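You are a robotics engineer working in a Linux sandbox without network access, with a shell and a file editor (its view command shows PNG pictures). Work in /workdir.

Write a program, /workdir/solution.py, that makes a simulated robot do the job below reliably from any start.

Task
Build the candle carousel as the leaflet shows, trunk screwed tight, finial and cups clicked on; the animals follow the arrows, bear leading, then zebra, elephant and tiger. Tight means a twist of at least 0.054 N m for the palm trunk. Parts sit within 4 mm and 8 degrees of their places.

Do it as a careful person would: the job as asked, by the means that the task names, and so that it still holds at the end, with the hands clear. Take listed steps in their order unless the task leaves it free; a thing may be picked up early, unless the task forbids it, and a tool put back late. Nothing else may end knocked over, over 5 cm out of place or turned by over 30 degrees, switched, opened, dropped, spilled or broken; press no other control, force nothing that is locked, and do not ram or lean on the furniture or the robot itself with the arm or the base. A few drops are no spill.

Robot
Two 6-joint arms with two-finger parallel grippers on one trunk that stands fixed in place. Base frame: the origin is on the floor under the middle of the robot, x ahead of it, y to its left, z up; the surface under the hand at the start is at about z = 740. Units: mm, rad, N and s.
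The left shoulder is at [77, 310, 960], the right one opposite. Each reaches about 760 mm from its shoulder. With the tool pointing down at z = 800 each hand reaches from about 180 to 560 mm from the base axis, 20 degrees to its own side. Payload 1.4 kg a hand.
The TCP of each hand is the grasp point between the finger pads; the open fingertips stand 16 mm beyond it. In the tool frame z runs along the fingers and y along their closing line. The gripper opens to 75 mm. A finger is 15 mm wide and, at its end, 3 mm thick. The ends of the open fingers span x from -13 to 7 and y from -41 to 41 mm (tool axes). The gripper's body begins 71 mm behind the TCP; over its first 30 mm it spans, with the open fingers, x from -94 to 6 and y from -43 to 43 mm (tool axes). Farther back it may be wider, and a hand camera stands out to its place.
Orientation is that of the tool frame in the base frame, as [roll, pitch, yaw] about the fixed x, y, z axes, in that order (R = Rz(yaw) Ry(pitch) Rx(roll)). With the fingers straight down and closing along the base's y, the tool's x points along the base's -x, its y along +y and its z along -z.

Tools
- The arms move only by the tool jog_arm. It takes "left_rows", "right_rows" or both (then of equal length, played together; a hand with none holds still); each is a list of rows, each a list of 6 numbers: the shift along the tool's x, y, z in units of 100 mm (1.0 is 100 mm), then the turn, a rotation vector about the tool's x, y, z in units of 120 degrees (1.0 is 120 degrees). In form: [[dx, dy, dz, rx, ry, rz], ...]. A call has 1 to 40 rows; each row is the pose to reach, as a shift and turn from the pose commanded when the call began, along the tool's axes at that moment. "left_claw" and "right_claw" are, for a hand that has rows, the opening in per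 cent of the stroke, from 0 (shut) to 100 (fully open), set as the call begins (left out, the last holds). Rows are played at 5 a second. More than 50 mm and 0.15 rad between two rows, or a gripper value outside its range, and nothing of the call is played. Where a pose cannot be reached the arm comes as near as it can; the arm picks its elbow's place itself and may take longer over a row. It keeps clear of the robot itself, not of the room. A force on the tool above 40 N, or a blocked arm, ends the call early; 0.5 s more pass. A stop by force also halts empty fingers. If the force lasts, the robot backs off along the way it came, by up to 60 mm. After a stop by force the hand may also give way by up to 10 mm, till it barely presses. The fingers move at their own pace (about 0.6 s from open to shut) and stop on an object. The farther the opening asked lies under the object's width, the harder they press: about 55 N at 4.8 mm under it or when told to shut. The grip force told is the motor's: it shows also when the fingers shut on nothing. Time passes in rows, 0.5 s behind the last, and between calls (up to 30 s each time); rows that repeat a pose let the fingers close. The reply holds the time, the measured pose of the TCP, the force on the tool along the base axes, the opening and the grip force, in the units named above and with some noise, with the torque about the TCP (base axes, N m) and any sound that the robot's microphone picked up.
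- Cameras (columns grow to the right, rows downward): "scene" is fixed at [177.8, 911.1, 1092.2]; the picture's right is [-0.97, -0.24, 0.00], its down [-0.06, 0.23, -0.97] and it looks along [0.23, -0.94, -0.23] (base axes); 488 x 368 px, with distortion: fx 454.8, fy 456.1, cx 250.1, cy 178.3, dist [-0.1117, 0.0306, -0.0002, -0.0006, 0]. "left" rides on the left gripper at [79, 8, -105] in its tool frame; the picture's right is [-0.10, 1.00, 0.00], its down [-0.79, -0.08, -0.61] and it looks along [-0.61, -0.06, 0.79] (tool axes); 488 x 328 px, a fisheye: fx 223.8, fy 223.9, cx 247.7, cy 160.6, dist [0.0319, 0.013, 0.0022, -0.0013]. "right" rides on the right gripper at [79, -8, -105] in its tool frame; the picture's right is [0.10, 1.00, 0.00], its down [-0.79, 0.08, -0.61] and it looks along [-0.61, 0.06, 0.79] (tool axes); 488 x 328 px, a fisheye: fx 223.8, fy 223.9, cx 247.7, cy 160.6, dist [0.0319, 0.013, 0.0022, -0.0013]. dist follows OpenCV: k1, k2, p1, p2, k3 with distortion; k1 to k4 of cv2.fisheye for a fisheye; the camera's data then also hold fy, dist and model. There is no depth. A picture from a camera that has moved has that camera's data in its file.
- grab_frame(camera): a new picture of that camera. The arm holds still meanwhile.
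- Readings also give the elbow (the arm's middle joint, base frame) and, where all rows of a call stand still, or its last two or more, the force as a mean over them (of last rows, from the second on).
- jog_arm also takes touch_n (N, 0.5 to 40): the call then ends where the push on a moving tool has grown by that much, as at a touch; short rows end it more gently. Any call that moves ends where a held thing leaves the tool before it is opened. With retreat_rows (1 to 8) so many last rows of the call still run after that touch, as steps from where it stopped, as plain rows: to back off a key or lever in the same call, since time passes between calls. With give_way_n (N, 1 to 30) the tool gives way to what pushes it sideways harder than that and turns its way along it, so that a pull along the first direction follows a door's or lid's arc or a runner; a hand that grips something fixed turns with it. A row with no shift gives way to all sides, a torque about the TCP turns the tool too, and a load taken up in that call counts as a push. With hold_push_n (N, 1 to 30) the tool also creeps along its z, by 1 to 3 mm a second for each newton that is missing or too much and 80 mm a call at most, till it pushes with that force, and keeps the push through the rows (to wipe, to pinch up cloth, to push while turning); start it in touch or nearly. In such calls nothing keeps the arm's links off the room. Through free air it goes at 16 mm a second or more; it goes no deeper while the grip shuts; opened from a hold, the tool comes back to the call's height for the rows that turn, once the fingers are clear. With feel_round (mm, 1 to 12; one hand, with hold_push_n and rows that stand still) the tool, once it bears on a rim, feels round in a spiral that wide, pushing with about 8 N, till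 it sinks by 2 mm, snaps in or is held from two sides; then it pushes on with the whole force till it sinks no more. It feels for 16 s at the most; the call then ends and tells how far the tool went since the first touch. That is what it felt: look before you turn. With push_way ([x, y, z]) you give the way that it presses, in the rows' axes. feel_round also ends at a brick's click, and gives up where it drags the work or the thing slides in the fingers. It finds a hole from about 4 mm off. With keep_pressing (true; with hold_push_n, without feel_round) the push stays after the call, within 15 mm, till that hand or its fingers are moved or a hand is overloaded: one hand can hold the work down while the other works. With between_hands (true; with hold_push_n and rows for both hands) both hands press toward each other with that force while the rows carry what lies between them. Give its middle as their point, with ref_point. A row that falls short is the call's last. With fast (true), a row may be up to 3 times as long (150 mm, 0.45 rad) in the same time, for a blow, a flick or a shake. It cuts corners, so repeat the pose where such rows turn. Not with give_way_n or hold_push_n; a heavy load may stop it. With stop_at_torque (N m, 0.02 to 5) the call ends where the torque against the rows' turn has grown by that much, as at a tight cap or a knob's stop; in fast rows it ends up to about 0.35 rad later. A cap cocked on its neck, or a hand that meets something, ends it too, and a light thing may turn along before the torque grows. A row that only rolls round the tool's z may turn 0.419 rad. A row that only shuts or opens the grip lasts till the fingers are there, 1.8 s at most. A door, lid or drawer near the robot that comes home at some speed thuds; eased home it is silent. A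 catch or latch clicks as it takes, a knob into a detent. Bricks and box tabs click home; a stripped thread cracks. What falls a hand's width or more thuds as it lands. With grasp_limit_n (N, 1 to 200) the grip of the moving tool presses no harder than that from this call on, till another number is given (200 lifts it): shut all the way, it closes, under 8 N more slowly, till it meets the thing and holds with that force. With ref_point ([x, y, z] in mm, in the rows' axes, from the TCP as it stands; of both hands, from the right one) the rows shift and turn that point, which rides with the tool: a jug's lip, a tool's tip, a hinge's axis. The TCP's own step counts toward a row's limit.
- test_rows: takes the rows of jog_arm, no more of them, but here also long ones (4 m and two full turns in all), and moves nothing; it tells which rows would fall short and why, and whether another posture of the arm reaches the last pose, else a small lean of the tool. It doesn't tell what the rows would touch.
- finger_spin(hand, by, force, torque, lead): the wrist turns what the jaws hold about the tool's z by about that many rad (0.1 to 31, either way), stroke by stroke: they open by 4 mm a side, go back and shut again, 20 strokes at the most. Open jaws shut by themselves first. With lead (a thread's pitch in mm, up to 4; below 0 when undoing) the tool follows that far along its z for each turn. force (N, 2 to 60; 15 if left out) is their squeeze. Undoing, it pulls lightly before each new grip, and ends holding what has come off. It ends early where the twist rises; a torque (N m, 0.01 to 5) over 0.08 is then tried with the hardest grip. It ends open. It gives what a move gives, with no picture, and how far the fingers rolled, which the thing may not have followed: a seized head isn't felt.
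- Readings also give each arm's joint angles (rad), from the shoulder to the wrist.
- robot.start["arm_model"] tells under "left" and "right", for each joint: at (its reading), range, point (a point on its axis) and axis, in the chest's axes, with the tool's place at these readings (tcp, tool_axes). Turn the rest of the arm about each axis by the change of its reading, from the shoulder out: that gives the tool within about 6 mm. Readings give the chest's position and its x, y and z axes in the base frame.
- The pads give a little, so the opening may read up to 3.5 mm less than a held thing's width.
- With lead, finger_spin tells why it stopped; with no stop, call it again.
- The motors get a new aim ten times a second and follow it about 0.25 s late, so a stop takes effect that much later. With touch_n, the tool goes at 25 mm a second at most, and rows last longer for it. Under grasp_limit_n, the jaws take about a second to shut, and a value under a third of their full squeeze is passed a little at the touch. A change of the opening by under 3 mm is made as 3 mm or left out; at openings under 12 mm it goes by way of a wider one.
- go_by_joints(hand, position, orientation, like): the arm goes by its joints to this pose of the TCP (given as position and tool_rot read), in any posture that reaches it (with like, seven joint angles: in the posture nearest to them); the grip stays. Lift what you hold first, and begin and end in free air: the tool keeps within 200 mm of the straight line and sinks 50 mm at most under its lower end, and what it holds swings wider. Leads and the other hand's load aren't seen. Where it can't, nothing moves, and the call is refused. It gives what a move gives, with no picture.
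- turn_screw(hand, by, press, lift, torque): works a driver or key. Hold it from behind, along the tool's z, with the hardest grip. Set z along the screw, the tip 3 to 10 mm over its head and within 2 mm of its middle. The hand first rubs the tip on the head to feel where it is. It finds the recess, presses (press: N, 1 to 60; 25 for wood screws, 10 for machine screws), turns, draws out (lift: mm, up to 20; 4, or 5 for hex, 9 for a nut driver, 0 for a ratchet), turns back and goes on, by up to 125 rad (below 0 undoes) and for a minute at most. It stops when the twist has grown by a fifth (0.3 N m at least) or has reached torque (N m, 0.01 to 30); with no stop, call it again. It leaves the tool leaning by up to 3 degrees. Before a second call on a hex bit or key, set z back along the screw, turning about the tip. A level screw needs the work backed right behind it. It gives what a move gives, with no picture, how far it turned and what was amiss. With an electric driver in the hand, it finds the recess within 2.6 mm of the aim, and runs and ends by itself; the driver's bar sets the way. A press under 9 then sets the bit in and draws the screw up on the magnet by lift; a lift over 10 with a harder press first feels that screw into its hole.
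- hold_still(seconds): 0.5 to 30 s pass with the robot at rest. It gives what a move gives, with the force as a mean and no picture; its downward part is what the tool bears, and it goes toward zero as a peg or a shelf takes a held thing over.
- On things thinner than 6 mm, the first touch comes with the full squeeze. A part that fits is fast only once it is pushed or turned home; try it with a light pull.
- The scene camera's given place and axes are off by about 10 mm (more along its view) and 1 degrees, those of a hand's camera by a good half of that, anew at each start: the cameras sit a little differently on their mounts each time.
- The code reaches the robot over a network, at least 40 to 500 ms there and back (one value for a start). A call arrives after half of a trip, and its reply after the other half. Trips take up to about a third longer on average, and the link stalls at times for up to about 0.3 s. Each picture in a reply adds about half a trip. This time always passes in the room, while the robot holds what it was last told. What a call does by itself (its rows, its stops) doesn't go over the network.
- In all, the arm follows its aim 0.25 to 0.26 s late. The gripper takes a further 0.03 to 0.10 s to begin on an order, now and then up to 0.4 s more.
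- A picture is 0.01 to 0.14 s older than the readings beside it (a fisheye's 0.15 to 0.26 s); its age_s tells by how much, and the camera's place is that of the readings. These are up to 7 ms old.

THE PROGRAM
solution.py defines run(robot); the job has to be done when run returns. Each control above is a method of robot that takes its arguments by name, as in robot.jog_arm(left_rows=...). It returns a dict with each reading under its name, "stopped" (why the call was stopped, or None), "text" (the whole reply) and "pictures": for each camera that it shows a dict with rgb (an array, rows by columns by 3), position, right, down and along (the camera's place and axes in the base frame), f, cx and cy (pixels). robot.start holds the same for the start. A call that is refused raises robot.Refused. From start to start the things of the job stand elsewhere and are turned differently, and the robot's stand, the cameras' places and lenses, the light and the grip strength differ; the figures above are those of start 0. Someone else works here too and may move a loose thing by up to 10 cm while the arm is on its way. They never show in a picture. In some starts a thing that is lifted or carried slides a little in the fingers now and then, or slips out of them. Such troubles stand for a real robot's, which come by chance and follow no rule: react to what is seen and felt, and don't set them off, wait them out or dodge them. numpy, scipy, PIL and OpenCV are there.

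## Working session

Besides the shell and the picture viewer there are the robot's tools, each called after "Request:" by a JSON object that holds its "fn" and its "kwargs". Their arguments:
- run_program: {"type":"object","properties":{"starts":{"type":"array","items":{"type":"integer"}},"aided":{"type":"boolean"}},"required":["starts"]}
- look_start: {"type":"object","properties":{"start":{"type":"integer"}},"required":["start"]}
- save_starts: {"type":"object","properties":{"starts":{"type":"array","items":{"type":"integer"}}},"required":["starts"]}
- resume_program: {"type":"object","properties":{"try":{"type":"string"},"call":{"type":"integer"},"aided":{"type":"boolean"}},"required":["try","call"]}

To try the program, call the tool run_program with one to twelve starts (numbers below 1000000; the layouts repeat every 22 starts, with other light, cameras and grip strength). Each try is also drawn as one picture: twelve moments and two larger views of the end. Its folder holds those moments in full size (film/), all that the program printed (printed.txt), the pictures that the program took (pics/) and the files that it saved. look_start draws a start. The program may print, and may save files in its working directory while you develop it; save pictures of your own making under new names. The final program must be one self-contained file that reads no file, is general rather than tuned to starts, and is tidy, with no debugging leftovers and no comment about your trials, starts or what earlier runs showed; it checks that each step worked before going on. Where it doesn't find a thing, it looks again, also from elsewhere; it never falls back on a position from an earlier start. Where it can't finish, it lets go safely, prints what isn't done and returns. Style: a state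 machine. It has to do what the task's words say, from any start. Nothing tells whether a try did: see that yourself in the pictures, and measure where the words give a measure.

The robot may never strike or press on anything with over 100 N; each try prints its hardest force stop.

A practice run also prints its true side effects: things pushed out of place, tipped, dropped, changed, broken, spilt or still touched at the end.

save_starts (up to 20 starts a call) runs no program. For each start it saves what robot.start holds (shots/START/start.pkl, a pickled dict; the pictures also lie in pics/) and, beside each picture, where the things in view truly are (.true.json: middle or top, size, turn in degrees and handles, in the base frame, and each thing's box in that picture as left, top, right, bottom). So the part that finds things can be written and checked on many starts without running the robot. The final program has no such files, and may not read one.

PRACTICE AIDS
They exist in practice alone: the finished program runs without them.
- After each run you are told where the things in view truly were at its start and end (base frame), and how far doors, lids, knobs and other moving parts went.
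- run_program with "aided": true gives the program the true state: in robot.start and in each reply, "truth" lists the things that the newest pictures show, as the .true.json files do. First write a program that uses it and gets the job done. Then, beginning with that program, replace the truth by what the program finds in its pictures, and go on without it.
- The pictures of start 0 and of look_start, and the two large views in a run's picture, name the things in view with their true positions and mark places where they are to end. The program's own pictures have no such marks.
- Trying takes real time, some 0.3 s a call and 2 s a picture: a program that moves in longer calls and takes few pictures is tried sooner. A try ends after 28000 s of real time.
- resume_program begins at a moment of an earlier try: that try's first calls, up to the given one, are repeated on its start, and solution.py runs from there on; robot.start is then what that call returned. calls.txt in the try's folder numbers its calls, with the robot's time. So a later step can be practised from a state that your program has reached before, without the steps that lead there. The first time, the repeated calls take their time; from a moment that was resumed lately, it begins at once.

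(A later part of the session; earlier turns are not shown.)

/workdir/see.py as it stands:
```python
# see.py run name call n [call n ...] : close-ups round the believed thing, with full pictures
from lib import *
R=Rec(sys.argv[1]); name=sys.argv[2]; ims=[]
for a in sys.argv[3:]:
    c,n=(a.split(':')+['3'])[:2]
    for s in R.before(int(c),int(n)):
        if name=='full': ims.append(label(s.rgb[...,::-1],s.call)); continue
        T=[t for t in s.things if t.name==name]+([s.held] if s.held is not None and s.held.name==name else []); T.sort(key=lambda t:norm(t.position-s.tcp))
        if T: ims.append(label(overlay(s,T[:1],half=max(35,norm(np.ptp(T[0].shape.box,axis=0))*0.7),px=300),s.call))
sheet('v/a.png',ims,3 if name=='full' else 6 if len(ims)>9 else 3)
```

```bash
cd /workdir && grep -vE 'watched|aligned|moving' runs/053_start88/log.txt | awk '$1+0>=150 || $1=="!!"' | cut -c1-230 | sed -n 1,130p
```

```text
  155 sight bear [316.2 -56.1 740.6] moved [ 2.4 -0.5  0.6] [-0. -0. -1.] 0.72 362.61
  161 gripped bear [-1.8  1.4 -0. ] 11.40 [-0.3  0.2  0.4] |T [314.0, -57.0, 759.0] 2 [316.2 -56.1 758.4] -130/45
  163 in hand 11.40 [-0.3 -0.2  0.6] [ 0.5 -0.1 -0.5] 0.69 views 0 total [-0.3 -0.2  0.6] -0.15
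163 t271 cpu41 INSERT bear
  176 sight turntable [ 482.2 -129.3  774.8] moved [-0.6  0.7  0.8] [ 0. -0. -0.] 0.79 936.87
  176 in hand 11.40 [ 0.2  0.2 -0.3] [ 0.  -0.4 -0.1] 0.68 views 2 total [-0.1 -0.   0.3] -0.58
  181 peck bear -23/44 [0. 0. 0.] [0.1 0.1 2.6] to [ 0.  -1.1 -7.6] [-0.6  0.4  0. ] |T [475.0, -166.0, 797.0] 1 [ 468.2 -163.5  795.9] IN
183 t312 cpu43 VERIFY bear
  189 sight turntable [ 482.3 -129.6  774.9] moved [ 0.1 -0.3  0.9] [ 0.  -0.   1.6] 0.78 563.90
  189 on seat bear [-0.2 -0.3  0.7] [-0.4  1.  -1.7] 0.70 evidence 321.49
189 t318 cpu43 PLAN zebra
  189 plan zebra [270.7 190.8 740.2] 4.99 start 4.37 right 180/0 [ 0.  0. 31.] -> [ 448.8 -116.5  778. ]
191 t324 cpu43 PICK zebra
  198 sight zebra [270.9 189.8 740.9] moved [ 0.2 -1.1  0.7] [ 0.   0.  -0.5] 0.73 322.39
  200 CALL jog_arm None None ["right hand out of reach, approached as far as the arm can: row 2 (row 2: the arm would meet the robot's body; short by 11.0 mm and 0.0 rad)"]
!! 200 pick: the right hand fell short
200 t339 cpu44 RECOVER zebra
201 t340 cpu44 PLAN zebra
  201 plan zebra [270.9 189.8 740.9] 7.50 start 0.17 left 0/0 [ 0.  0. 27.] -> ('rest', array([330., -15., 740.]))
203 t348 cpu44 PICK zebra
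  210 sight zebra [272.  191.  741.2] moved [1.1 1.2 0.3] [ 0.  -0.  -0.2] 0.67 368.02
  216 gripped zebra [-1.9  0.8 -0.8] 11.40 [-0.1  0.  -0.6] |T [276.0, 192.0, 763.0] 0 [272. 191. 764.] 2/0
  218 in hand 11.40 [-0.6 -0.1 -0.5] [ 0.7 -1.6  0.3] 0.73 views 0 total [-0.6 -0.1 -0.5] -1.58
218 t366 cpu44 SET_DOWN zebra
  225 in hand 11.40 [ 0.4 -0.1 -0.5] [0.1 0.5 0.9] 0.75 views 1 total [-0.1 -0.1 -1. ] -1.03
230 t393 cpu45 PLAN zebra
  230 plan zebra [329.3 -16.  740. ] 1.34 start 0.68 right 180/25 [10.1  0.  28.8] -> [ 448.8 -116.5  778. ]
232 t398 cpu45 PICK zebra
  239 sight zebra [328.6 -15.  740.6] moved [-0.8  1.   0.6] [-0.  -0.   1.1] 0.70 363.98
  245 gripped zebra [-0.8  0.3  0.1] 11.40 [ 0.2  0.4 -0.3] |T [330.0, -18.0, 763.0] 0 [328.6 -15.  763.3] 78/25
  247 in hand 11.40 [-1.3  0.5 -0.3] [-0.3 -1.3  0.9] 0.68 views 0 total [-1.3  0.5 -0.3] -1.35
247 t416 cpu45 INSERT zebra
  260 sight turntable [ 482.4 -130.2  774.1] moved [ 0.1 -0.6  0.1] [0.  0.  0.1] 0.74 914.45
  260 in hand 11.40 [ 0.3 -0.  -0.4] [ 0.6  0.3 -0.5] 0.66 views 2 total [-1.1  0.4 -0.7] -1.04
  266 peck zebra 69/24 [0. 0. 0.] [ 0.2 -0.4  3.7] to [-0.8 -0.5 -2.3] [-3.2 -1.3  5.1] |T [451.0, -121.0, 807.0] 1 [ 448.  -117.7  805.5] MISS
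  279 sight turntable [ 482.7 -130.6  774.3] moved [ 0.3 -0.4  0.4] [ 0.   0.  -1.1] 0.73 892.72
  279 in hand 11.40 [ 0.2 -0.  -1. ] [-0.1 -0.4  0.5] 0.68 views 2 total [-0.9  0.4 -1.7] -1.42
  285 peck zebra 68/23 [0. 0. 0.] [-0.2 -0.7  2.6] to [-0.2  0.7 -6.5] [-0.3  0.6  1.4] |T [452.0, -119.0, 801.0] 2 [ 449.2 -116.2  801.5] IN
287 t486 cpu48 VERIFY zebra
  293 sight turntable [ 482.4 -130.6  774.2] moved [-0.3  0.   0.3] [ 0.  -0.  -0.7] 0.76 617.00
  293 on seat zebra [0.4 0.4 1.1] [ 0.7 -0.6  1.3] 0.71 evidence 301.90
293 t492 cpu48 PLAN elephant
  293 plan elephant [367.9 184.1 740.2] 1.33 start 0.36 left 180/35 [13.8  0.  22.7] -> [496.4 -97.5 778. ]
295 t497 cpu48 PICK elephant
  302 sight elephant [369.2 183.7 741. ] moved [ 1.2 -0.4  0.8] [-0.  0.  0.] 0.70 378.66
  308 gripped elephant [-0.5 -0.2  0.4] 11.40 [ 0.2 -0.1  0. ] |T [370.0, 184.0, 761.0] 1 [369.2 183.7 761.2] -48/34
  310 in hand 11.40 [ 0.7 -0.1 -0.2] [0.8 1.  0. ] 0.68 views 0 total [ 0.7 -0.1 -0.2] 1.02
310 t515 cpu49 INSERT elephant
  323 sight turntable [ 482.7 -130.1  774.3] moved [0.3 0.6 0.3] [0.  0.  0.1] 0.70 846.15
  323 in hand 11.40 [-0.2  0.3  0.3] [-0.3 -0.2  0.5] 0.70 views 2 total [0.5 0.2 0.1] 0.83
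  327 peck elephant -22/35 [0. 0. 0.] [0.2 0.5 2.5] to [ 0.9 -0.5 -2.1] [-0.2 -0.1  2.9] |T [498.0, -98.0, 803.0] 1 [497.6 -97.5 803.4] MISS
  340 sight turntable [ 482.3 -129.9  774.7] moved [-0.4  0.1  0.7] [ 0.   0.  -0.6] 0.73 849.15
  340 in hand 11.40 [ 0.1  0.  -0.4] [ 0.2 -0.6 -0. ] 0.70 views 2 total [ 0.7  0.2 -0.3] 0.21
  345 peck elephant -22/35 [0. 0. 0.] [0.2 0.3 2.5] to [ 0.4 -1.3 -1.4] [-0.3  1.2  2.3] |T [499.0, -98.0, 804.0] 1 [497.1 -98.3 804.5] MISS
  358 sight turntable [ 482.6 -130.1  774.5] moved [ 0.3 -0.2  0.5] [ 0.   0.  -1.4] 0.67 829.74
  358 in hand 11.40 [-0.  -0.1  0.1] [ 0.   0.2 -0. ] 0.72 views 2 total [ 0.6  0.2 -0.2] 0.43
  364 peck elephant -24/35 [1. 0. 0.] [-2.7  0.6  2.3] to [-0.1 -0.4 -1.1] [-2.1  1.1  2.2] |T [500.0, -99.0, 804.0] 1 [498.7 -97.9 804.6] MISS
  379 sight turntable [ 482.4 -130.1  774.6] moved [-0.2  0.   0.6] [ 0.   0.  -1.1] 0.69 799.67
  379 in hand 11.40 [ 0.2  0.1 -0.3] [-0.   0.4  0.1] 0.70 views 2 total [ 0.8  0.2 -0.5] 0.86
  385 peck elephant -25/35 [-1.   0.9  0. ] [ 0.4 -1.   2.6] to [ 2.  -2.5 -1.1] [-0.8  0.9  4.3] |T [501.0, -99.0, 804.0] 2 [499.3 -99.4 804.7] MISS
  398 sight turntable [ 482.5 -130.   774.5] moved [0.1 0.1 0.5] [ 0.   0.  -2.5] 0.69 809.22
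  398 in hand 11.40 [0.1 0.1 0.5] [-0.4 -0.3  0.3] 0.72 views 2 total [0.9 0.3 0. ] 0.61
  403 peck elephant -27/35 [ 0.1 -1.6  0. ] [-0.2  0.1  3.5] to [-0.1 -0.3 -1. ] [0.1 1.4 3.9] |T [501.0, -100.0, 804.0] 1 [ 499.8 -100.2  804.7] MISS
  416 sight turntable [ 482.7 -130.   774.5] moved [ 0.3 -0.   0.5] [0.  0.  0.2] 0.67 812.34
  416 in hand 11.40 [ 0.  -0.1 -0.1] [ 0.2  0.3 -0. ] 0.74 views 2 total [ 0.9  0.2 -0.1] 0.94
  421 peck elephant -27/35 [1.2 1.5 0. ] [-0.4  0.1  3.2] to [ 0.4 -2.9 -2. ] [-1.2  0.7  1.6] |T [503.0, -100.0, 804.0] 2 [501.4 -99.7 803.7] MISS
  434 sight turntable [ 482.1 -130.3  774.6] moved [-0.6 -0.3  0.6] [ 0.   0.  -3.5] 0.74 820.70
  434 in hand 11.40 [-0.2 -0.  -0.1] [-0.  -0.4 -0.5] 0.72 views 2 total [ 0.7  0.2 -0.1] 0.49
  438 peck elephant -31/35 [-2.2 -0.4  0. ] [-0.2 -0.2  3.4] to [ 0.5 -1.  -1.8] [0.3 1.5 2.6] |T [501.0, -100.0, 804.0] 1 [ 499.5 -101.1  804. ] MISS
  451 sight turntable [ 482.2 -130.1  774.8] moved [0.1 0.2 0.9] [0.  0.  0.9] 0.67 841.86
  451 in hand 11.40 [ 0.3  0.  -0.3] [0.2 0.7 0.1] 0.71 views 2 total [ 0.9  0.2 -0.5] 1.24
  457 peck elephant -30/36 [ 2.1 -1.3  0. ] [ 0.8 -1.2  4. ] to [ 0.2 -1.9 -1.9] [-4.2  4.8  1.9] |T [505.0, -102.0, 804.0] 2 [ 503.1 -102.5  804.1] MISS
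!! 458 insert: the elephant does not go in
458 t753 cpu57 RECOVER elephant
  465 in hand 11.40 [ 0.  -0.1 -0.3] [-0.2 -0.5 -0.9] 0.65 views 1 total [ 1.   0.1 -0.7] 0.69
470 t775 cpu58 PLAN elephant
  470 plan elephant [331.1 -15.3 740. ] 1.63 start 0.56 right 180/10 [ 4.2  0.  26.6] -> [500.8 -99.2 778. ]
472 t780 cpu58 PICK elephant
  479 sight elephant [333.6 -14.6 740.6] moved [2.5 0.7 0.6] [ 0.  -0.   0.7] 0.65 310.32
  485 gripped elephant [-0.2 -0.4  0.3] 11.40 [0.5 0.6 0.4] |T [334.0, -15.0, 761.0] 0 [333.6 -14.6 760.8] -24/9
  487 in hand 11.40 [-0.7  0.2 -0.3] [ 0.1 -0.5  0.1] 0.72 views 0 total [-0.7  0.2 -0.3] -0.53
487 t798 cpu58 INSERT elephant
  500 sight turntable [ 484.  -129.6  774.1] moved [1.8 0.5 0.1] [ 0.   0.  -1.9] 0.50 843.93
  500 in hand 11.40 [ 0.3 -0.1  1.4] [-0.1  0.6  0.4] 0.69 views 2 total [-0.3  0.1  1. ] 0.07
  506 peck elephant -32/9 [0. 0. 0.] [-3.2 -1.9  2.6] to [-2.9 -1.8 -2.3] [0.1 0.4 3.4] |T [500.0, -100.0, 805.0] 1 [ 500.5 -101.2  803. ] MISS
  519 sight turntable [ 483.5 -130.6  774.3] moved [-0.6 -1.   0.4] [ 0.  -0.  -0.5] 0.72 813.59
  519 in hand 11.40 [-0.2 -0.  -1.8] [ 0.6 -0.4 -0.8] 0.71 views 2 total [-0.5  0.  -0.8] -0.32
  525 peck elephant -33/9 [0. 0. 0.] [ 1.8 -1.3  4.7] to [ 1.6  0.7 -1.3] [ 0.9 -0.3  5.1] |T [505.0, -100.0, 804.0] 1 [504.9 -99.8 804.2] MISS
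  538 sight turntable [ 483.3 -130.2  774.2] moved [-0.2  0.4  0.2] [0.  0.  0.4] 0.53 808.59
  538 in hand 11.40 [ 0.2  0.1 -0.2] [ 0.   0.2 -0.1] 0.71 views 2 total [-0.3  0.2 -1. ] -0.16
  544 peck elephant -33/9 [1. 0. 0.] [5.1 3.  7. ] to [ 3.   1.  -0.7] [-1.1  0.8  3.1] |T [507.0, -98.0, 804.0] 2 [506.9 -99.  804.7] MISS
  561 sight turntable [ 483.8 -130.7  774.3] moved [ 0.5 -0.5  0.3] [ 0.  -0.  -0.1] 0.59 876.09
  561 in hand 11.40 [-0.2 -0.1  0.9] [-0.3  0.2  0.5] 0.69 views 2 total [-0.5  0.1 -0.1] 0.01
  567 peck elephant -32/9 [-1.   0.9  0. ] [-3.4 -1.3  3.8] to [-3.  -1.1 -1.2] [0.5 0.4 5.2] |T [499.0, -100.0, 805.0] 0 [ 499.4 -100.8  804.3] MISS
  580 sight turntable [ 483.7 -130.5  774.3] moved [-0.1  0.2  0.3] [-0. -0. -0.] 0.71 835.70
  580 in hand 11.40 [ 1.3  0.1 -0.8] [-0.1  3.8  0.1] 0.72 views 2 total [ 0.8  0.2 -0.9] 3.77
  583 peck elephant -32/13 [ 0.1 -1.6  0. ] [ 0.4 -0.2  3. ] to [ 0.8  0.3 -2.3] [-1.5 -1.1  3.6] |T [504.0, -101.0, 804.0] 4 [ 504.2 -101.6  803.2] MISS
  596 sight turntable [ 484.1 -130.4  774.2] moved [0.4 0.1 0.2] [-0.  -0.  -0.8] 0.73 834.78
  596 in hand 11.40 [-1.3 -0.2  0.4] [ 0.7 -3.7 -1.2] 0.71 views 2 total [-0.5  0.  -0.5] 0.08
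  602 peck elephant -34/9 [1.2 1.5 0. ] [ 0.9 -0.4  3.8] to [ 0.4  0.6 -2.4] [0.9 1.3 6.4] |T [506.0, -99.0, 804.0] 1 [505.7 -98.3 802.9] MISS
  617 sight turntable [ 483.2 -130.3  774.1] moved [-0.9  0.1  0.2] [ 0. -0.  0.] 0.50 876.62
  617 in hand 11.40 [-2.8  0.3  5.7] [-1.3 -4.2  1.4] 0.63 views 2 total [-3.2  0.4  5.2] -4.10
  623 peck elephant -33/5 [-2.2 -0.4  0. ] [-0.3 -0.8  1.2] to [-1.2 -0.3 -2.6] [ 2.  -0.4  5.3] |T [498.0, -99.0, 805.0] 2 [ 499.8 -101.1  802.7] MISS
  636 sight turntable [ 483.8 -130.4  774.3] moved [ 0.6 -0.1  0.4] [-0.  -0.   0.2] 0.70 854.11
  636 in hand 11.40 [ 3.1 -0.2 -2.3] [ 0.5  4.3 -0.5] 0.72 views 2 total [-0.1  0.2  2.9] 0.16
  642 peck elephant -33/10 [ 2.1 -1.3  0. ] [-0.7 -0.1  3. ] to [-0.9 -0.3 -2.3] [-1.2  0.1  3.8] |T [504.0, -101.0, 804.0] 3 [ 504.9 -102.1  803.2] MISS
!! 643 insert: the elephant does not go in
643 t1076 cpu69 RECOVER elephant
  650 in hand 11.40 [-0.4  0.2 -0. ] [-0.  -0.4  0.1] 0.74 views 1 total [-0.5  0.4  2.8] -0.22
655 t1101 cpu70 PLAN elephant
  655 plan elephant [ 509.  -284.6  740. ] 1.68 start 0.33 right 180/40 [15.4  0.  21.4] -> [ 503.8 -100.4  778. ]
655 t1101 cpu70 PICK elephant
  662 sight elephant [ 508.4 -284.4  740.2] moved [-0.6  0.2  0.2] [-0.   0.   0.2] 0.70 345.22
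  667 gripped elephant [-0.3 -0.4 -0.4] 11.40 [ 0.6 -0.   1.2] |T [509.0, -285.0, 761.0] 1 [ 508.4 -284.4  760.4] 26/40
  669 in hand 11.40 [ 0.8  0.1 -0.2] [0.3 0.2 0.1] 0.69 views 0 total [ 0.8  0.1 -0.2] 0.16
669 t1118 cpu70 INSERT elephant
  681 sight turntable [ 482.8 -129.7  774.2] moved [-1.1  0.7  0.2] [ 0.   0.  -0.1] 0.72 746.10
  681 in hand 11.40 [ 0.5  0.1 -0.6] [-0.2  0.7 -1. ] 0.72 views 2 total [ 1.3  0.2 -0.8] 0.83
  687 peck elephant -34/40 [0. 0. 0.] [-0.1 -0.9  3.1] to [-0.7 -0.3 -7.1] [-0.7 -0.5  0.8] |T [503.0, -101.0, 798.0] 1 [ 502.1 -100.1  798.2] IN
689 t1159 cpu73 VERIFY elephant
  695 sight turntable [ 482.7 -130.1  774.4] moved [-0.  -0.5  0.4] [ 0.  0. -1.] 0.68 402.13
  695 on seat elephant [-0.2 -0.1  0.6] [-0.1  0.   0.2] 0.71 evidence 292.36
695 t1167 cpu73 PLAN tiger
  695 plan tiger [286.9  55.9 740.2] 0.99 start 0.13 right 0/10 [ 4.2  0.  26.6] -> [ 512.3 -150.7  778. ]
695 t1167 cpu73 PICK tiger
  702 sight tiger [288.1  56.8 741.1] moved [1.2 1.  0.8] [ 0.  -0.  -0.5] 0.69 392.36
  706 gripped tiger [0.6 0.3 0.1] 11.40 [-0.2 -0.3 -0.8] |T [291.0, 55.0, 758.0] 0 [288.1  56.8 758.9] 34/9
  708 in hand 11.40 [-0.7  0.3 -0.6] [-0.  -0.5 -0.1] 0.70 views 0 total [-0.7  0.3 -0.6] -0.53
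708 t1183 cpu73 INSERT tiger
  720 sight turntable [ 482.6 -130.   774.3] moved [-0.1  0.1  0.3] [-0.   0.   0.4] 0.78 821.71
```

```bash
cd /workdir && grep -vE 'moving' runs/053_start88/log.txt | awk '($1+0>=840 && $1+0<=1030) || ($1=="!!" && $2>840)' | cut -c1-230 | head -70; cat runs/053_start88/printed.txt | tail -5; ls runs/053_start88 | grep -v '^s[0-9]' | head -40
```

```text
  840 turntable turned 2.00 1.11
  844 turntable turned 0.00 1.11
  847 turntable turned -2.00 1.11
  851 turntable turned -2.00 1.11
  853 turntable turned 0.00 1.11
  857 turntable turned -2.00 1.11
  859 turntable turned 0.00 1.11
  863 turntable turned 0.00 1.11
  865 turntable turned 2.00 1.02
  869 turntable turned -4.00 1.03
  872 turntable turned 2.00 1.03
  876 turntable turned -4.00 1.03
  879 turntable turned 0.00 1.02
  883 turntable turned -2.00 1.03
  885 turntable turned 0.00 1.03
  889 turntable turned -2.00 1.12
  892 turntable turned 0.00 1.03
  896 turntable turned -2.00 1.12
  898 turntable turned 0.00 1.12
  902 turntable turned -98.00 2.23
  905 turntable turned 0.00 2.05
  909 turntable turned -90.00 2.01
909 t1561 cpu84 VERIFY trunk
  915 sight turntable [ 481.5 -131.7  774.3] moved [-0.8 -0.   0.3] [-0.   0.   0.3] 0.74 173.06
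  915 on seat trunk [ 0.2 -0.4  0.5] [-0.4 -0.  -0. ] 0.73 evidence 374.09
915 t1570 cpu85 PLAN crown
  915 plan crown [ 318.2 -299.3  739.8] 3.46 start 1.98 right 0/20 [ 8.   0.  28.9] -> [ 481.5 -131.7  878. ]
915 t1570 cpu85 PICK crown
  921 sight crown [ 319.9 -299.1  739.8] moved [ 1.7  0.1 -0.1] [-0.   0.  -0.2] 0.82 477.17
  927 gripped crown [3.9 0.2 0.6] 14.30 [-0.4  0.  -0.5] |T [322.0, -299.0, 751.0] 2 [ 319.9 -299.1  750.8] -2/20
  929 in hand 14.30 [-0.5  0.5 -0.1] [-0.5  0.1  0.6] 0.66 views 0 total [-0.5  0.5 -0.1] 0.15
929 t1589 cpu86 INSERT crown
  942 watched from 219.20 [-0.4  0.9  0. ] elev 4.61
  942 watched from 280.92 [ 0.1  0.9 -0.4] elev 18.17
  942 sight trunk [ 481.6 -130.7  808.2] moved [0.  1.  0.3] [0.3 0.1 0. ] 0.70 301.35
  942 aligned left [-0.7 -0.1  1.4] 0.74 45.81
  942 aligned left [-0.6 -0.4 -1.7] 0.71 61.39
  942 in hand 14.30 [-0.2  0.3  0.3] [-0.8 -1.4 -0.8] 0.65 views 2 total [-0.7  0.8  0.2] -1.20
  946 peck crown 25/19 [0. 0. 0.] [-0.2 -0.5  2.8] to [ 0.  -0.5 -9.7] [ 1.6  0.4 -0.6] |T [484.0, -132.0, 939.0] 1 [ 481.8 -131.9  939.6] IN
  947 lowered to -0.42 |T [485.0, -132.0, 889.0] 1 [ 482.9 -130.6  888.8] [-0.1  0.2  2.6]
949 t1628 cpu87 VERIFY crown
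  955 sight trunk [ 481.4 -130.6  808.1] moved [-0.2  0.2  0.2] [0.  0.1 0. ] 0.76 121.02
  955 on seat crown [-0.   0.  -0.3] [ 0.1  0.1 -0. ] 0.75 evidence 422.44
955 t1634 cpu87 PLAN fan
  955 plan fan [ 424.5 -359.3  740. ] 3.08 start 1.66 right 0/25 [11.6  0.  32.8] -> [ 481.4 -130.6  900. ]
955 t1634 cpu87 PICK fan
  962 sight fan [ 425.8 -359.1  740.1] moved [1.4 0.2 0. ] [-0.  0. -0.] 0.84 548.42
  966 gripped fan [0.5 0.4 0.1] 19.50 [-0.1 -0.3  0. ] |T [428.0, -359.0, 754.0] 0 [ 425.8 -359.1  754.1] -10/25
  968 in hand 19.50 [0.4 0.3 0. ] [-0.1  0.6 -0.2] 0.73 views 0 total [0.4 0.3 0. ] 0.61
968 t1652 cpu88 INSERT fan
  980 watched from 221.41 [-0.4  0.9  0.1] elev 7.96
  980 watched from 218.45 [ 0.3  0.9 -0.4] elev 14.50
  980 sight trunk [ 482.  -130.2  808.1] moved [0.6 0.4 0.1] [0.3 0.2 0. ] 0.81 91.31
  980 aligned left [-0.5  0.2 -0.3] 0.77 33.72
  980 aligned left [-1.2  0.7 -1. ] 0.84 26.15
  980 in hand 19.50 [-0.7  0.4  2.3] [-0.1  0.  -0.2] 0.67 views 2 total [-0.3  0.7  2.3] 0.62
  984 peck fan 25/25 [0. 0. 0.] [ 0.3 -0.4  2.3] to [ 0.8 -0.3 -9.5] [ 0.9 -0.1  0.4] |T [486.0, -133.0, 943.0] 1 [ 483.1 -131.2  942.6] IN
  985 lowered to 0.74 |T [486.0, -133.0, 916.0] 1 [ 483.4 -131.3  914.8] [0.4 0.2 0.7]
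987 t1686 cpu89 VERIFY fan
  993 sight trunk [ 481.1 -131.3  809. ] moved [-0.8 -1.1  1.1] [ 0.2 -0.1 -0. ] 0.75 64.51
  993 on seat fan [ 1.4 -0.6  3.3] [-3.2 -1.8  0. ] 0.36 evidence 570.24
993 t1692 cpu90 LOOK_AGAIN fan
  1002 sight trunk [ 481.2 -130.8  808.3] moved [0.1 0.5 0.3] [ 0.2 -0.1  0. ] 0.69 91.05
  1002 on seat fan [ 0.2 -0.4  2.1] [-0.7 -0.7  0. ] 0.31 evidence 759.39
!! 1002 look_again: the fan is not where it was
1002 t1708 cpu91 RECOVER fan
1003 t1710 cpu91 SEARCH 
  1011 sight finial [599.8 -83.9 748.8] moved [-0.  -1.4 -0.2] [-0.9 -0.9  0.6] 0.68 116.68
  1011 sight cup [ 335.5 -143.8  740.1] moved [-1.2  1.3  0.2] [-0. -0.  0.] 0.36 152.17
  1011 sight cup [634.5 -18.4 739.3] moved [ 0.9 -0.3 -0.5] [-0.  0. -0.] 0.54 167.65
pick: the right hand fell short
insert: the elephant does not go in
insert: the elephant does not go in
look_again: the fan is not where it was
not done: fan, finial, cup, cup, cup, cup, candle, candle, candle, candle
calls.txt
film
film.png
log.txt
m1003.pkl
m1011.pkl
m104.pkl
m1086.pkl
m1138.pkl
m1214.pkl
m1266.pkl
m146.pkl
m189.pkl
m201.pkl
m230.pkl
m293.pkl
m470.pkl
m64.pkl
m655.pkl
m695.pkl
m733.pkl
m802.pkl
m915.pkl
m955.pkl
pics
printed.txt
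shots2.pkl
solution.py
```

```bash
cd /workdir && grep -vE 'moving' runs/053_start89/log.txt | awk '($1+0>=845 && $1+0<=1000) || ($1=="!!" && $2>840 && $2<998)' | cut -c1-230 | head -90; cat runs/053_start89/printed.txt | tail -2
```

```text
  845 sight cup [ 475.2 -171.   760.6] moved [ 1.4 -1.6  2.6] [-0. -0.  0.] 0.78 243.43
  850 gripped cup [ 0.1 -0.1  1.1] 16.80 [ 0.2 -0.   1.6] |T [744.0, 87.0, 755.0] 0 [ 475.2 -171.   773. ] -80/-34
  851 CALL jog_arm None snap []
  851 pushed 27.00 [ 0.6 -1.2 -2. ] [-1.9  1.2  0.3] 1
851 t1178 cpu76 VERIFY cup
854 t1182 cpu76 TOW 
  854 grip plan cup 2.29 right 0/59 [22.5  0.  20. ]
  860 sight cup [ 475.5 -169.2  757.4] moved [ 0.3  1.8 -0.6] [-0. -0.  0.] 0.71 270.90
  863 gripped cup [-0.   0.7 -0. ] 16.80 [ 0.8 -0.7 -0.5] |T [744.0, 87.0, 755.0] 0 [ 475.5 -169.2  773. ] 19/60
  865 towed [-38.3 -32.1   0. ] [-36.7 -24.8  -0. ] 1.00
  873 sight base [ 495.2 -139.6  739.6] moved [-1.7  2.5 -0.3] [0.  0.  1.5] 0.66 421.77
873 t1206 cpu78 PLAN cup
  873 fetch cup [742.5  88.  739.9] 14.04 start 7.63 left width 27.00 hold 7.65 -> [ 375. -285.  740.]
875 t1212 cpu79 PICK cup
  882 sight cup [741.2  89.4 740.1] moved [-1.3  1.4  0.2] [ 0.  0. -0.] 0.54 278.63
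!! 882 pick: the cup is not where it was
882 t1221 cpu80 RECOVER cup
883 t1222 cpu80 SEARCH 
  892 sight candle [590.9 111.4 748. ] moved [ 0.9  0.7 -0.1] [ 0. -0. -0.] 0.92 155.71
  892 found cup [743.4  88.4 739.6] [ 0. -0.  1.] 0.67 0.82
892 t1233 cpu81 PLAN cup
  892 fetch cup [743.4  88.4 739.6] 14.20 start 7.80 left width 27.00 hold 7.65 -> [ 375. -285.  740.]
892 t1233 cpu82 PICK cup
  897 sight cup [741.1  88.1 739.8] moved [-2.3 -0.4  0.2] [ 0.  0. -0.] 0.47 194.95
!! 897 pick: the cup is not where it was
897 t1241 cpu82 RECOVER cup
898 t1242 cpu82 SEARCH 
  907 sight candle [590.7 111.5 747.9] moved [ 0.7  0.7 -0.1] [ 0.  0. -0.] 0.90 152.37
  907 found cup [742.7  88.5 739.7] [0. 0. 1.] 0.69 0.84
907 t1252 cpu83 PLAN cup
  907 fetch cup [742.7  88.5 739.7] 14.07 start 7.66 left width 27.00 hold 7.65 -> [ 375. -285.  740.]
907 t1252 cpu85 PICK cup
  912 sight cup [744.2  87.3 739. ] moved [ 1.5 -1.2 -0.7] [0. 0. 0.] 0.69 186.27
!! 919 pick: the fingers shut to 0 mm on the cup
919 t1268 cpu85 RECOVER cup
920 t1269 cpu85 PLAN cup
  920 fetch cup [744.2  87.3 739. ] 20.44 start 12.14 left width 30.00 hold 10.26 -> [ 375. -285.  740.]
920 t1269 cpu86 PICK cup
  927 sight cup [750.1  89.1 743.9] moved [5.8 1.8 4.9] [13.7  0.4 -0. ] 0.33 174.88
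!! 927 pick: the cup is not where it was
927 t1277 cpu87 RECOVER cup
928 t1279 cpu87 SEARCH 
  937 sight candle [590.2 111.9 747.8] moved [ 0.2  1.1 -0.2] [-0. -0. -0.] 0.88 151.08
  937 found cup [779.1  74.1 757.8] [ 0.9 -0.2 -0.3] 0.49 0.74
937 t1289 cpu87 PLAN cup
  937 plan cup [523.3 199.3 739.8] 8.76 start 3.57 right 0/59 [24.  0. 24.] -> [ 548.7 -196.4  758. ]
939 t1295 cpu88 PICK cup
  946 sight cup [522.3 200.7 740.3] moved [-1.   1.4  0.5] [-0.  0. -0.] 0.69 279.05
  952 gripped cup [ 0.4 -0.1 -1.4] 16.00 [1.1 0.5 3.2] |T [527.0, 200.0, 758.0] 0 [522.3 200.7 755.3] 19/60
  954 in hand 16.00 [ 0.   0.2 -0.3] [ 0.1  0.5 -0.3] 0.86 views 0 total [ 0.   0.2 -0.3] 0.47
954 t1311 cpu88 INSERT cup
  967 watched from 360.31 [-0.9  0.3  0.4] elev 36.89
  967 watched from 359.55 [-0.6  0.8 -0. ] elev 35.53
  967 sight base [ 493.1 -140.2  739.1] moved [-2.1 -0.7 -0.8] [0.  0.  0.3] 0.72 591.71
  967 aligned left [-1.   0.5  0.8] 0.75 124.80
  967 aligned left [-2.5 -1.3 -1.6] 0.76 145.16
  967 in hand 15.80 [ 0.   0.4 -1. ] [-0.2 -1.   0.1] 0.72 views 2 total [ 0.   0.6 -1.3] -0.49
  973 peck cup 88/62 [0. 0. 0.] [-0.6  1.   0.6] to [ 0.6 -0.3 -7.1] [-1.2  0.4  0.7] |T [798.0, 69.0, 754.0] 63 [ 547.4 -197.6  774. ] IN
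975 t1349 cpu90 VERIFY cup
  981 sight base [ 493.5 -141.3  739.6] moved [ 0.5 -1.1 -0.3] [ 0.   0.  -0.6] 0.67 313.06
  981 on seat cup [ 0.5 -0.2  1.4] [-1.2  0.7  0. ] 0.73 evidence 289.10
981 t1355 cpu91 CLICK cup
  981 grip plan cup 4.35 right 0/-45 [-18.4   0.   25.4]
  987 sight cup [ 548.9 -198.3  760. ] moved [2.2 0.2 2. ] [ 0. -0. -0.] 0.71 203.46
  992 gripped cup [ 0.   0.5 -0.6] 16.00 [ 0.1  0.  -0.5] |T [551.0, -196.0, 774.0] 0 [ 548.9 -198.3  773. ] -91/-44
  993 CALL jog_arm None snap []
  993 pushed 27.00 [ 0.6 -2.7  0.1] [-2.   0.7 -0.6] 1
993 t1375 cpu92 VERIFY cup
996 t1379 cpu92 PLAN cup
!! 996 plan: the cup is out of reach
996 t1379 cpu92 RECOVER cup
997 t1380 cpu92 PLAN cup
!! 997 plan: the cup is out of reach
997 t1380 cpu92 RECOVER cup
998 t1381 cpu92 PLAN cup
998 t1381 cpu92 RECOVER cup
999 t1382 cpu92 PLAN cup
999 t1382 cpu92 RECOVER cup
1000 t1383 cpu92 PLAN cup
1000 t1383 cpu92 RECOVER cup
plan: the cup is out of reach
not done: cup, candle, candle, candle, candle
```

View /workdir/runs/053_start89/film.png

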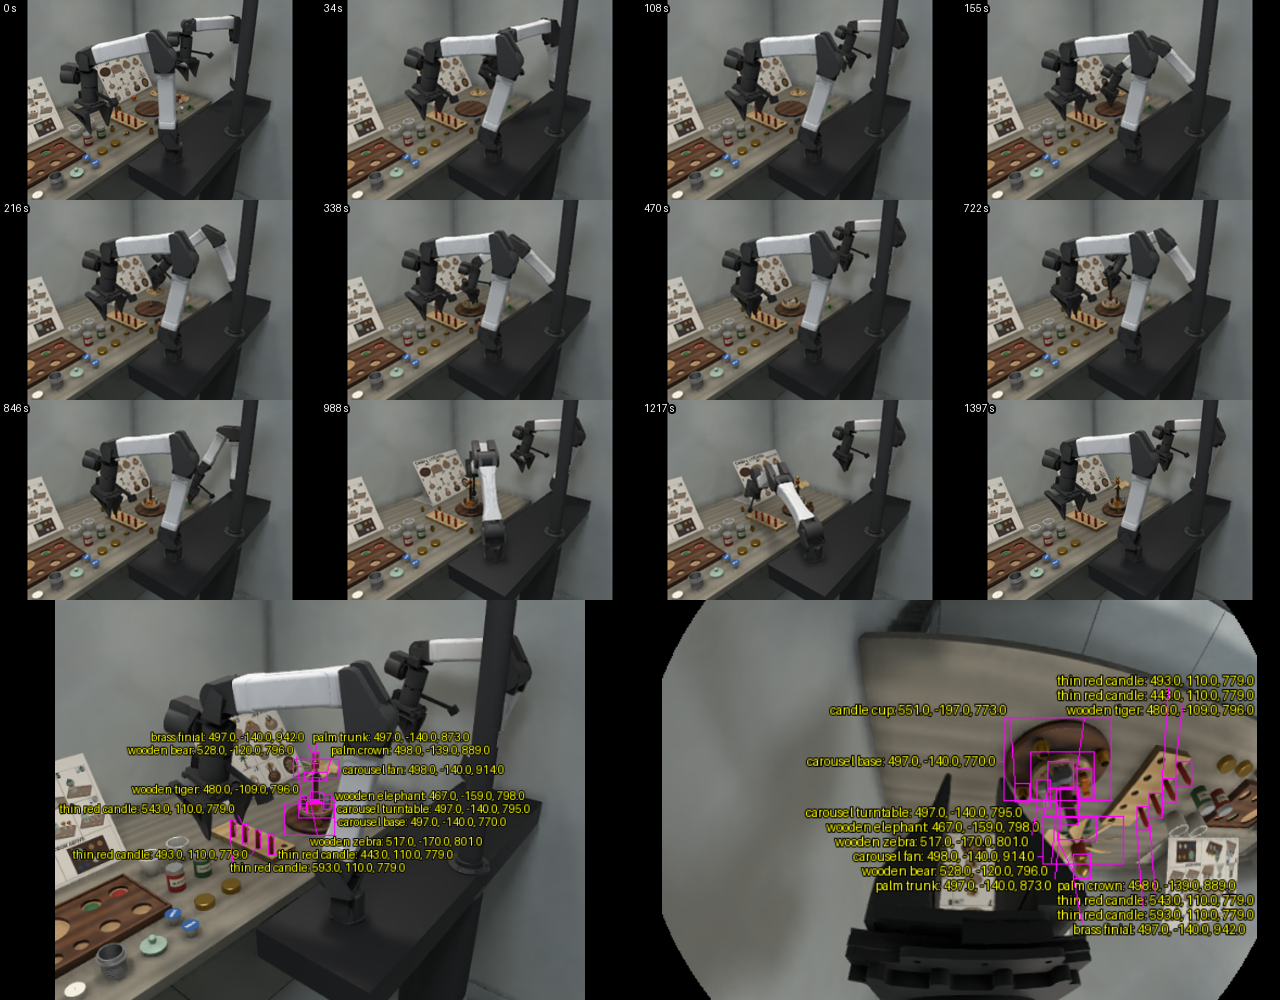

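```bash
cd /workdir && export OMP_NUM_THREADS=1 && python3 see.py 053_start89 full 882:3 912:3 927:3 && sed -n '908,921p' runs/053_start89/calls.txt | cut -c1-200
```

```text
908 1255.7 s jog_arm
909 1258.9 s jog_arm
910 1258.9 s grab_frame
911 1260.7 s jog_arm
912 1260.7 s grab_frame
913 1262.0 s jog_arm
914 1263.3 s jog_arm
915 1264.3 s jog_arm
916 1265.3 s jog_arm
917 1266.2 s jog_arm
918 1267.2 s jog_arm
919 1268.2 s jog_arm
920 1269.3 s hold_still
921 1272.2 s jog_arm
```

View /workdir/v/a.png

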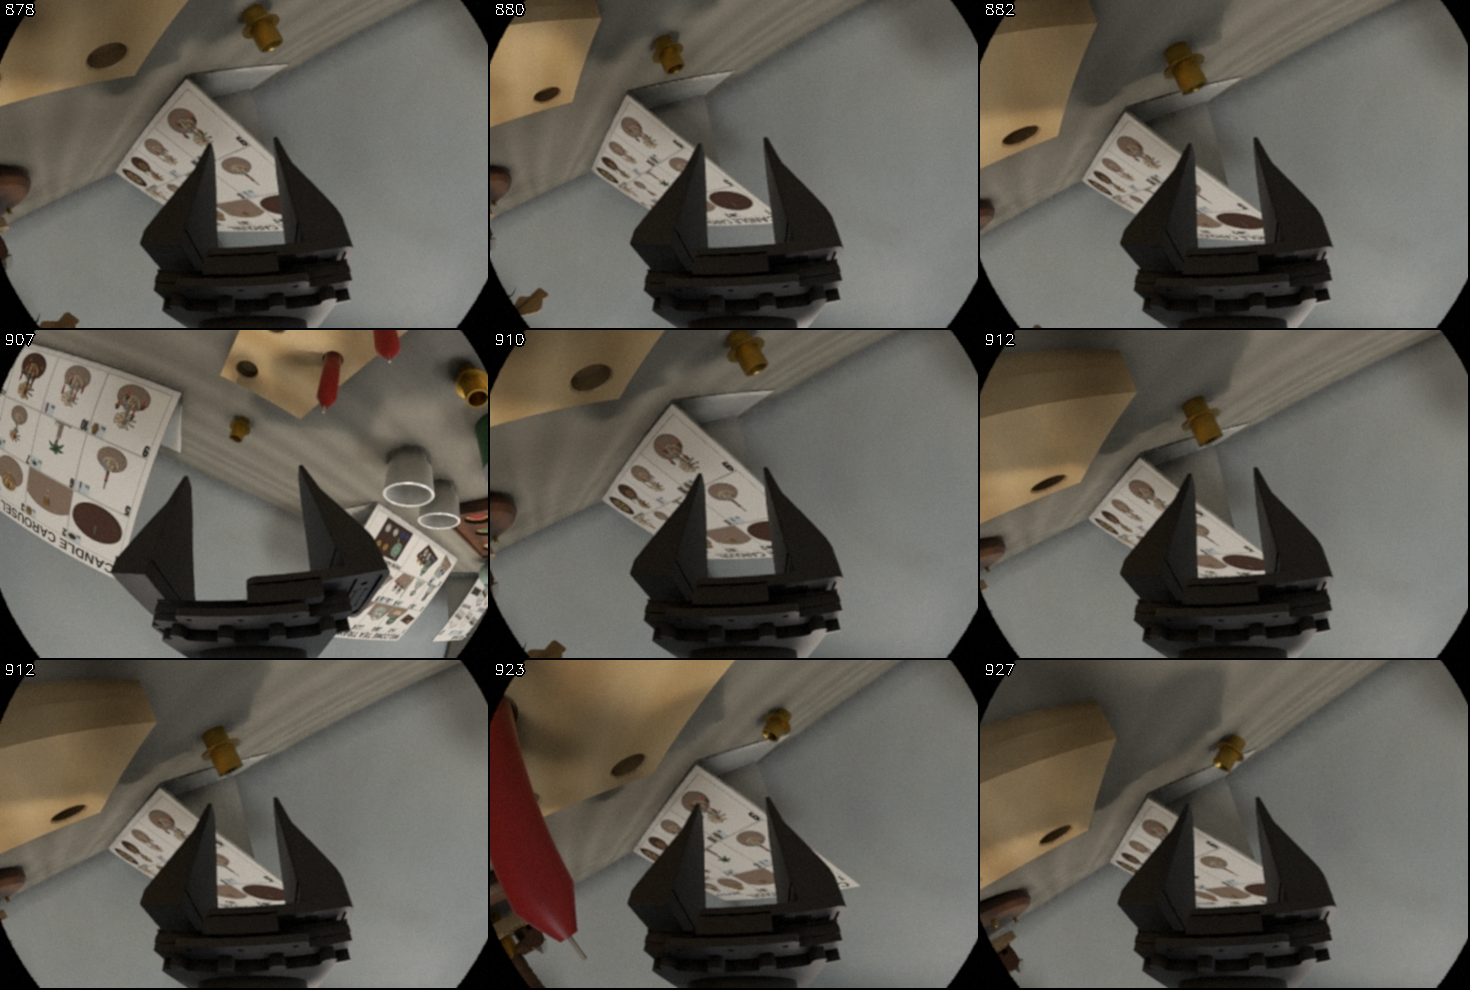

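```bash
cd /workdir && grep -vE 'moving' runs/053_start96/log.txt | awk '($1+0>=218 && $1+0<=350) || ($1=="!!")' | cut -c1-230 | head -60; echo; grep -vE 'moving' runs/053_start99/log.txt | awk '($1+0>=280 && $1+0<=320) || ($1=="!!" && $2<320)' | cut -c1-330 | head -40
```

```text
  219 sight turntable [ 433.2 -115.3  774.2] moved [-0.3  0.3  0.2] [-0.  -0.  -1.6] 0.75 558.56
  219 on seat zebra [0.1 0.  0.9] [-0.3  0.1  0.8] 0.69 evidence 326.58
219 t359 cpu47 PLAN elephant
  219 fetch elephant [615.1 176.2 740.1] 5.68 start 3.82 left width 15.00 hold 3.17 -> [375. 180. 740.]
221 t364 cpu48 PICK elephant
  232 sight elephant [619.7 174.6 740. ] moved [ 4.6 -1.6 -0.1] [ 0. -0.  0.] 0.42 317.52
!! 232 pick: the elephant is not where it was
232 t376 cpu49 RECOVER elephant
233 t378 cpu49 SEARCH 
  242 sight trunk [551.1  62.8 748.8] moved [-0.  -0.5  0.3] [0. 0. 0.] 0.69 398.75
  242 sight candle [493.3 111.7 747.6] moved [-0.2  0.1 -0.4] [-0. -0.  0.] 0.88 100.39
  242 sight cup [724.5 110.8 739.6] moved [ 0.4 -0.1 -0.3] [ 0.  0. -0.] 0.63 257.37
  242 sight cup [648.8  75.3 739.8] moved [-0.2 -0.2 -0.1] [ 0.  0. -0.] 0.52 283.83
  242 found elephant [615.2 175.9 740.4] [-0. -0.  1.] 0.63 0.66
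  242 found cup [648.7  75.4 739.9] [ 0. -0.  1.] 0.52 0.71
242 t392 cpu51 PLAN elephant
  242 fetch elephant [615.2 175.9 740.4] 5.50 start 4.01 left width 15.00 hold 2.62 -> [375. 180. 740.]
242 t392 cpu52 PICK elephant
  251 sight elephant [620.4 174.4 740.6] moved [ 5.2 -1.4  0.2] [ 0. -0. -1.] 0.45 334.18
!! 251 pick: no room for the left hand at the elephant
251 t407 cpu52 RECOVER elephant
252 t409 cpu52 PLAN elephant
  252 fetch elephant [620.4 174.4 740.6] 7.56 start 6.29 left width 15.00 hold 2.23 -> [375. 180. 740.]
252 t409 cpu53 PICK elephant
  264 sight elephant [624.9 172.1 737.5] moved [ 4.5 -2.3 -3.1] [ 2.   1.1 -2.6] 0.42 310.51
!! 264 pick: no room for the left hand at the elephant
264 t422 cpu53 RECOVER elephant
265 t424 cpu53 PLAN elephant
  265 fetch elephant [624.9 172.1 737.5] 8.03 start 5.88 left width 18.00 hold 3.65 -> [ 270. -165.  740.]
265 t424 cpu54 PICK elephant
  274 sight elephant [622.3 167.2 737.7] moved [-2.6 -4.9  0.2] [0.  0.  2.9] 0.19 323.03
!! 274 pick: the elephant is not where it was
274 t435 cpu54 RECOVER elephant
275 t437 cpu54 SEARCH 
  284 sight trunk [551.5  62.9 749.3] moved [ 0.4 -0.4  0.8] [-0. -0. -0.] 0.82 229.06
  284 sight candle [493.1 112.  747.5] moved [-0.5  0.5 -0.4] [-0. -0.  0.] 0.88 81.44
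  284 sight cup [724.5 111.  739.5] moved [ 0.4  0.2 -0.4] [ 0. -0. -0.] 0.59 262.58
  284 sight cup [649.   75.6 739.4] moved [ 0.3  0.3 -0.5] [-0.  0. -0.] 0.56 284.28
284 t450 cpu56 SEARCH 
  337 sight rack [447.5  84.2 739.7] moved [ 0.5 -0.4 -0.5] [ 0.  -0.  -0.2] 0.77 517.97
  337 sight fan [ 361.3 -360.4  740.2] moved [-0.4  0.9  0.2] [-0.   0.  -0.1] 0.89 765.03
  337 sight crown [ 271.2 -259.3  740.1] moved [0.4 0.7 0.2] [-0. -0.  0.] 0.84 546.45
  337 sight trunk [550.5  63.5 749.5] moved [-0.5  0.2  0.9] [-0. -0. -0.] 0.72 430.05
  337 sight candle [493.9 111.2 748. ] moved [ 0.4 -0.3  0.1] [-0.  0. -0.] 0.90 121.21
  337 sight candle [343.9 106.2 748.2] moved [ 0.5 -0.1  0.2] [ 0. -0.  0.] 0.88 128.66
  337 sight candle [444.  109.4 747.9] moved [ 0.6 -0.5  0. ] [ 0. -0.  0.] 0.89 119.77
  337 sight candle [394.1 107.8 748. ] moved [ 0.5 -0.3  0.1] [-0.  0.  0.] 0.92 126.35
  337 sight tiger [290.   65.  740.8] moved [ 0.2 -0.8  0.7] [-0.  -0.   0.4] 0.70 411.36
  337 sight finial [280.3 -40.7 748.4] moved [ 0.3  0.2 -0.6] [ 2.9  0.4 -0.3] 0.71 205.23
  337 sight cup [311.4 179.4 739.6] moved [ 1.2 -0.4 -0.2] [ 0. -0.  0.] 0.68 285.59
  337 sight cup [576.9 -99.9 739.6] moved [-0.2  0.2 -0.1] [ 0. -0. -0.] 0.73 316.16
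  337 sight cup [724.4 111.4 739.7] moved [ 0.3  0.6 -0.2] [-0.  0. -0.] 0.72 209.51
  337 sight cup [648.4  75.7 739.5] moved [-0.4  0.4 -0.4] [ 0.  0. -0.] 0.54 264.44
337 t553 cpu62 SEARCH 
!! 467 not done: elephant, tiger, trunk, crown, fan, finial, cup, cup, cup, cup, candle, candle, candle, candle

281 t448 cpu51 VERIFY elephant
  287 sight turntable [ 380.8 -165.9  774.4] moved [-0.6 -0.1  0.4] [-0.  -0.  -0.3] 0.78 551.13
  287 on seat elephant [-0.1 -0.4  1. ] [-0.3  0.1  0.1] 0.68 evidence 285.39
287 t454 cpu52 PLAN tiger
  287 plan tiger [197.8 -58.3 740.2] 6.03 start 4.34 right 0/45 [18.5  0.  28. ] -> [ 367.5 -199.4  778. ]
287 t454 cpu52 PICK tiger
  292 sight tiger [198.2 -59.7 740.4] moved [ 0.4 -1.4  0.2] [0.  0.  0.8] 0.62 252.20
  294 CALL jog_arm None None ["right hand out of reach, approached as far as the arm can: row 2 (row 2: the arm would meet the robot's body; short by 10.0 mm and 0.0 rad)"]
!! 294 pick: the right hand fell short
294 t464 cpu52 RECOVER tiger
295 t466 cpu52 PLAN tiger
  295 plan tiger [198.2 -59.7 740.4] 8.54 start 1.01 left 180/-10 [-4.2  0.  26.6] -> ('rest', array([240., -60., 740.]))
297 t472 cpu52 PICK tiger
  302 sight tiger [198.4 -57.5 740.6] moved [0.2 2.1 0.2] [-0.   0.  -0.4] 0.66 248.87
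  305 gripped tiger [0.3 0.6 0.4] 11.20 [-0.9  0.   0.3] |T [199.0, -57.0, 758.0] 0 [198.4 -57.5 758.4] -41/-10
  307 in hand 11.20 [-0.2 -0.2 -0.6] [0.7 0.1 0.1] 0.71 views 0 total [-0.2 -0.2 -0.6] 0.07
307 t486 cpu52 SET_DOWN tiger
  310 CALL jog_arm None None ["right hand out of reach, approached as far as the arm can: row 30 (row 30: the arm would meet the robot's body; short by 14.0 mm and 0.052 rad)"]
  311 CALL jog_arm None None ["right hand out of reach, approached as far as the arm can: row 2 (row 2: the arm would meet the robot's body; short by 10.0 mm and 0.0 rad)"]
  312 CALL jog_arm None None ['right hand out of reach, approached as far as the arm can: row 2 (row 2: the arm would meet the other arm; short by 18.0 mm and 0.035 rad)']
  313 CALL jog_arm None None ['right hand out of reach, approached as far as the arm can: row 1 (row 1: the arm would meet the other arm; short by 6.0 mm and 0.0 rad)']
!! 313 set_down: the right hand fell short
313 t506 cpu60 RECOVER tiger
  315 CALL jog_arm None None ['right hand out of reach, approached as far as the arm can: row 1 (row 1: the arm would meet the other arm; short by 9.0 mm and 0.052 rad)']
  316 CALL jog_arm None None ['right hand out of reach, approached as far as the arm can: row 1 (row 1: the arm would meet the other arm; short by 8.0 mm and 0.0 rad)']
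!! 316 recover: the right hand fell short
316 t510 cpu61 RECOVER tiger
  318 CALL jog_arm None None ['right hand out of reach, approached as far as the arm can: row 1 (row 1: the arm would meet the other arm; short by 21.0 mm and 0.017 rad)']
  319 CALL jog_arm None None ['right hand out of reach, approached as far as the arm can: row 1 (row 1: the arm would meet the other arm; short by 9.0 mm and 0.0 rad)']
!! 319 recover: the right hand fell short
319 t514 cpu62 RECOVER tiger
```

```bash
cd /workdir && export OMP_NUM_THREADS=1 && python3 see.py 053_start96 full 232:3 243:3 251:3
```

```text
(no output)
```

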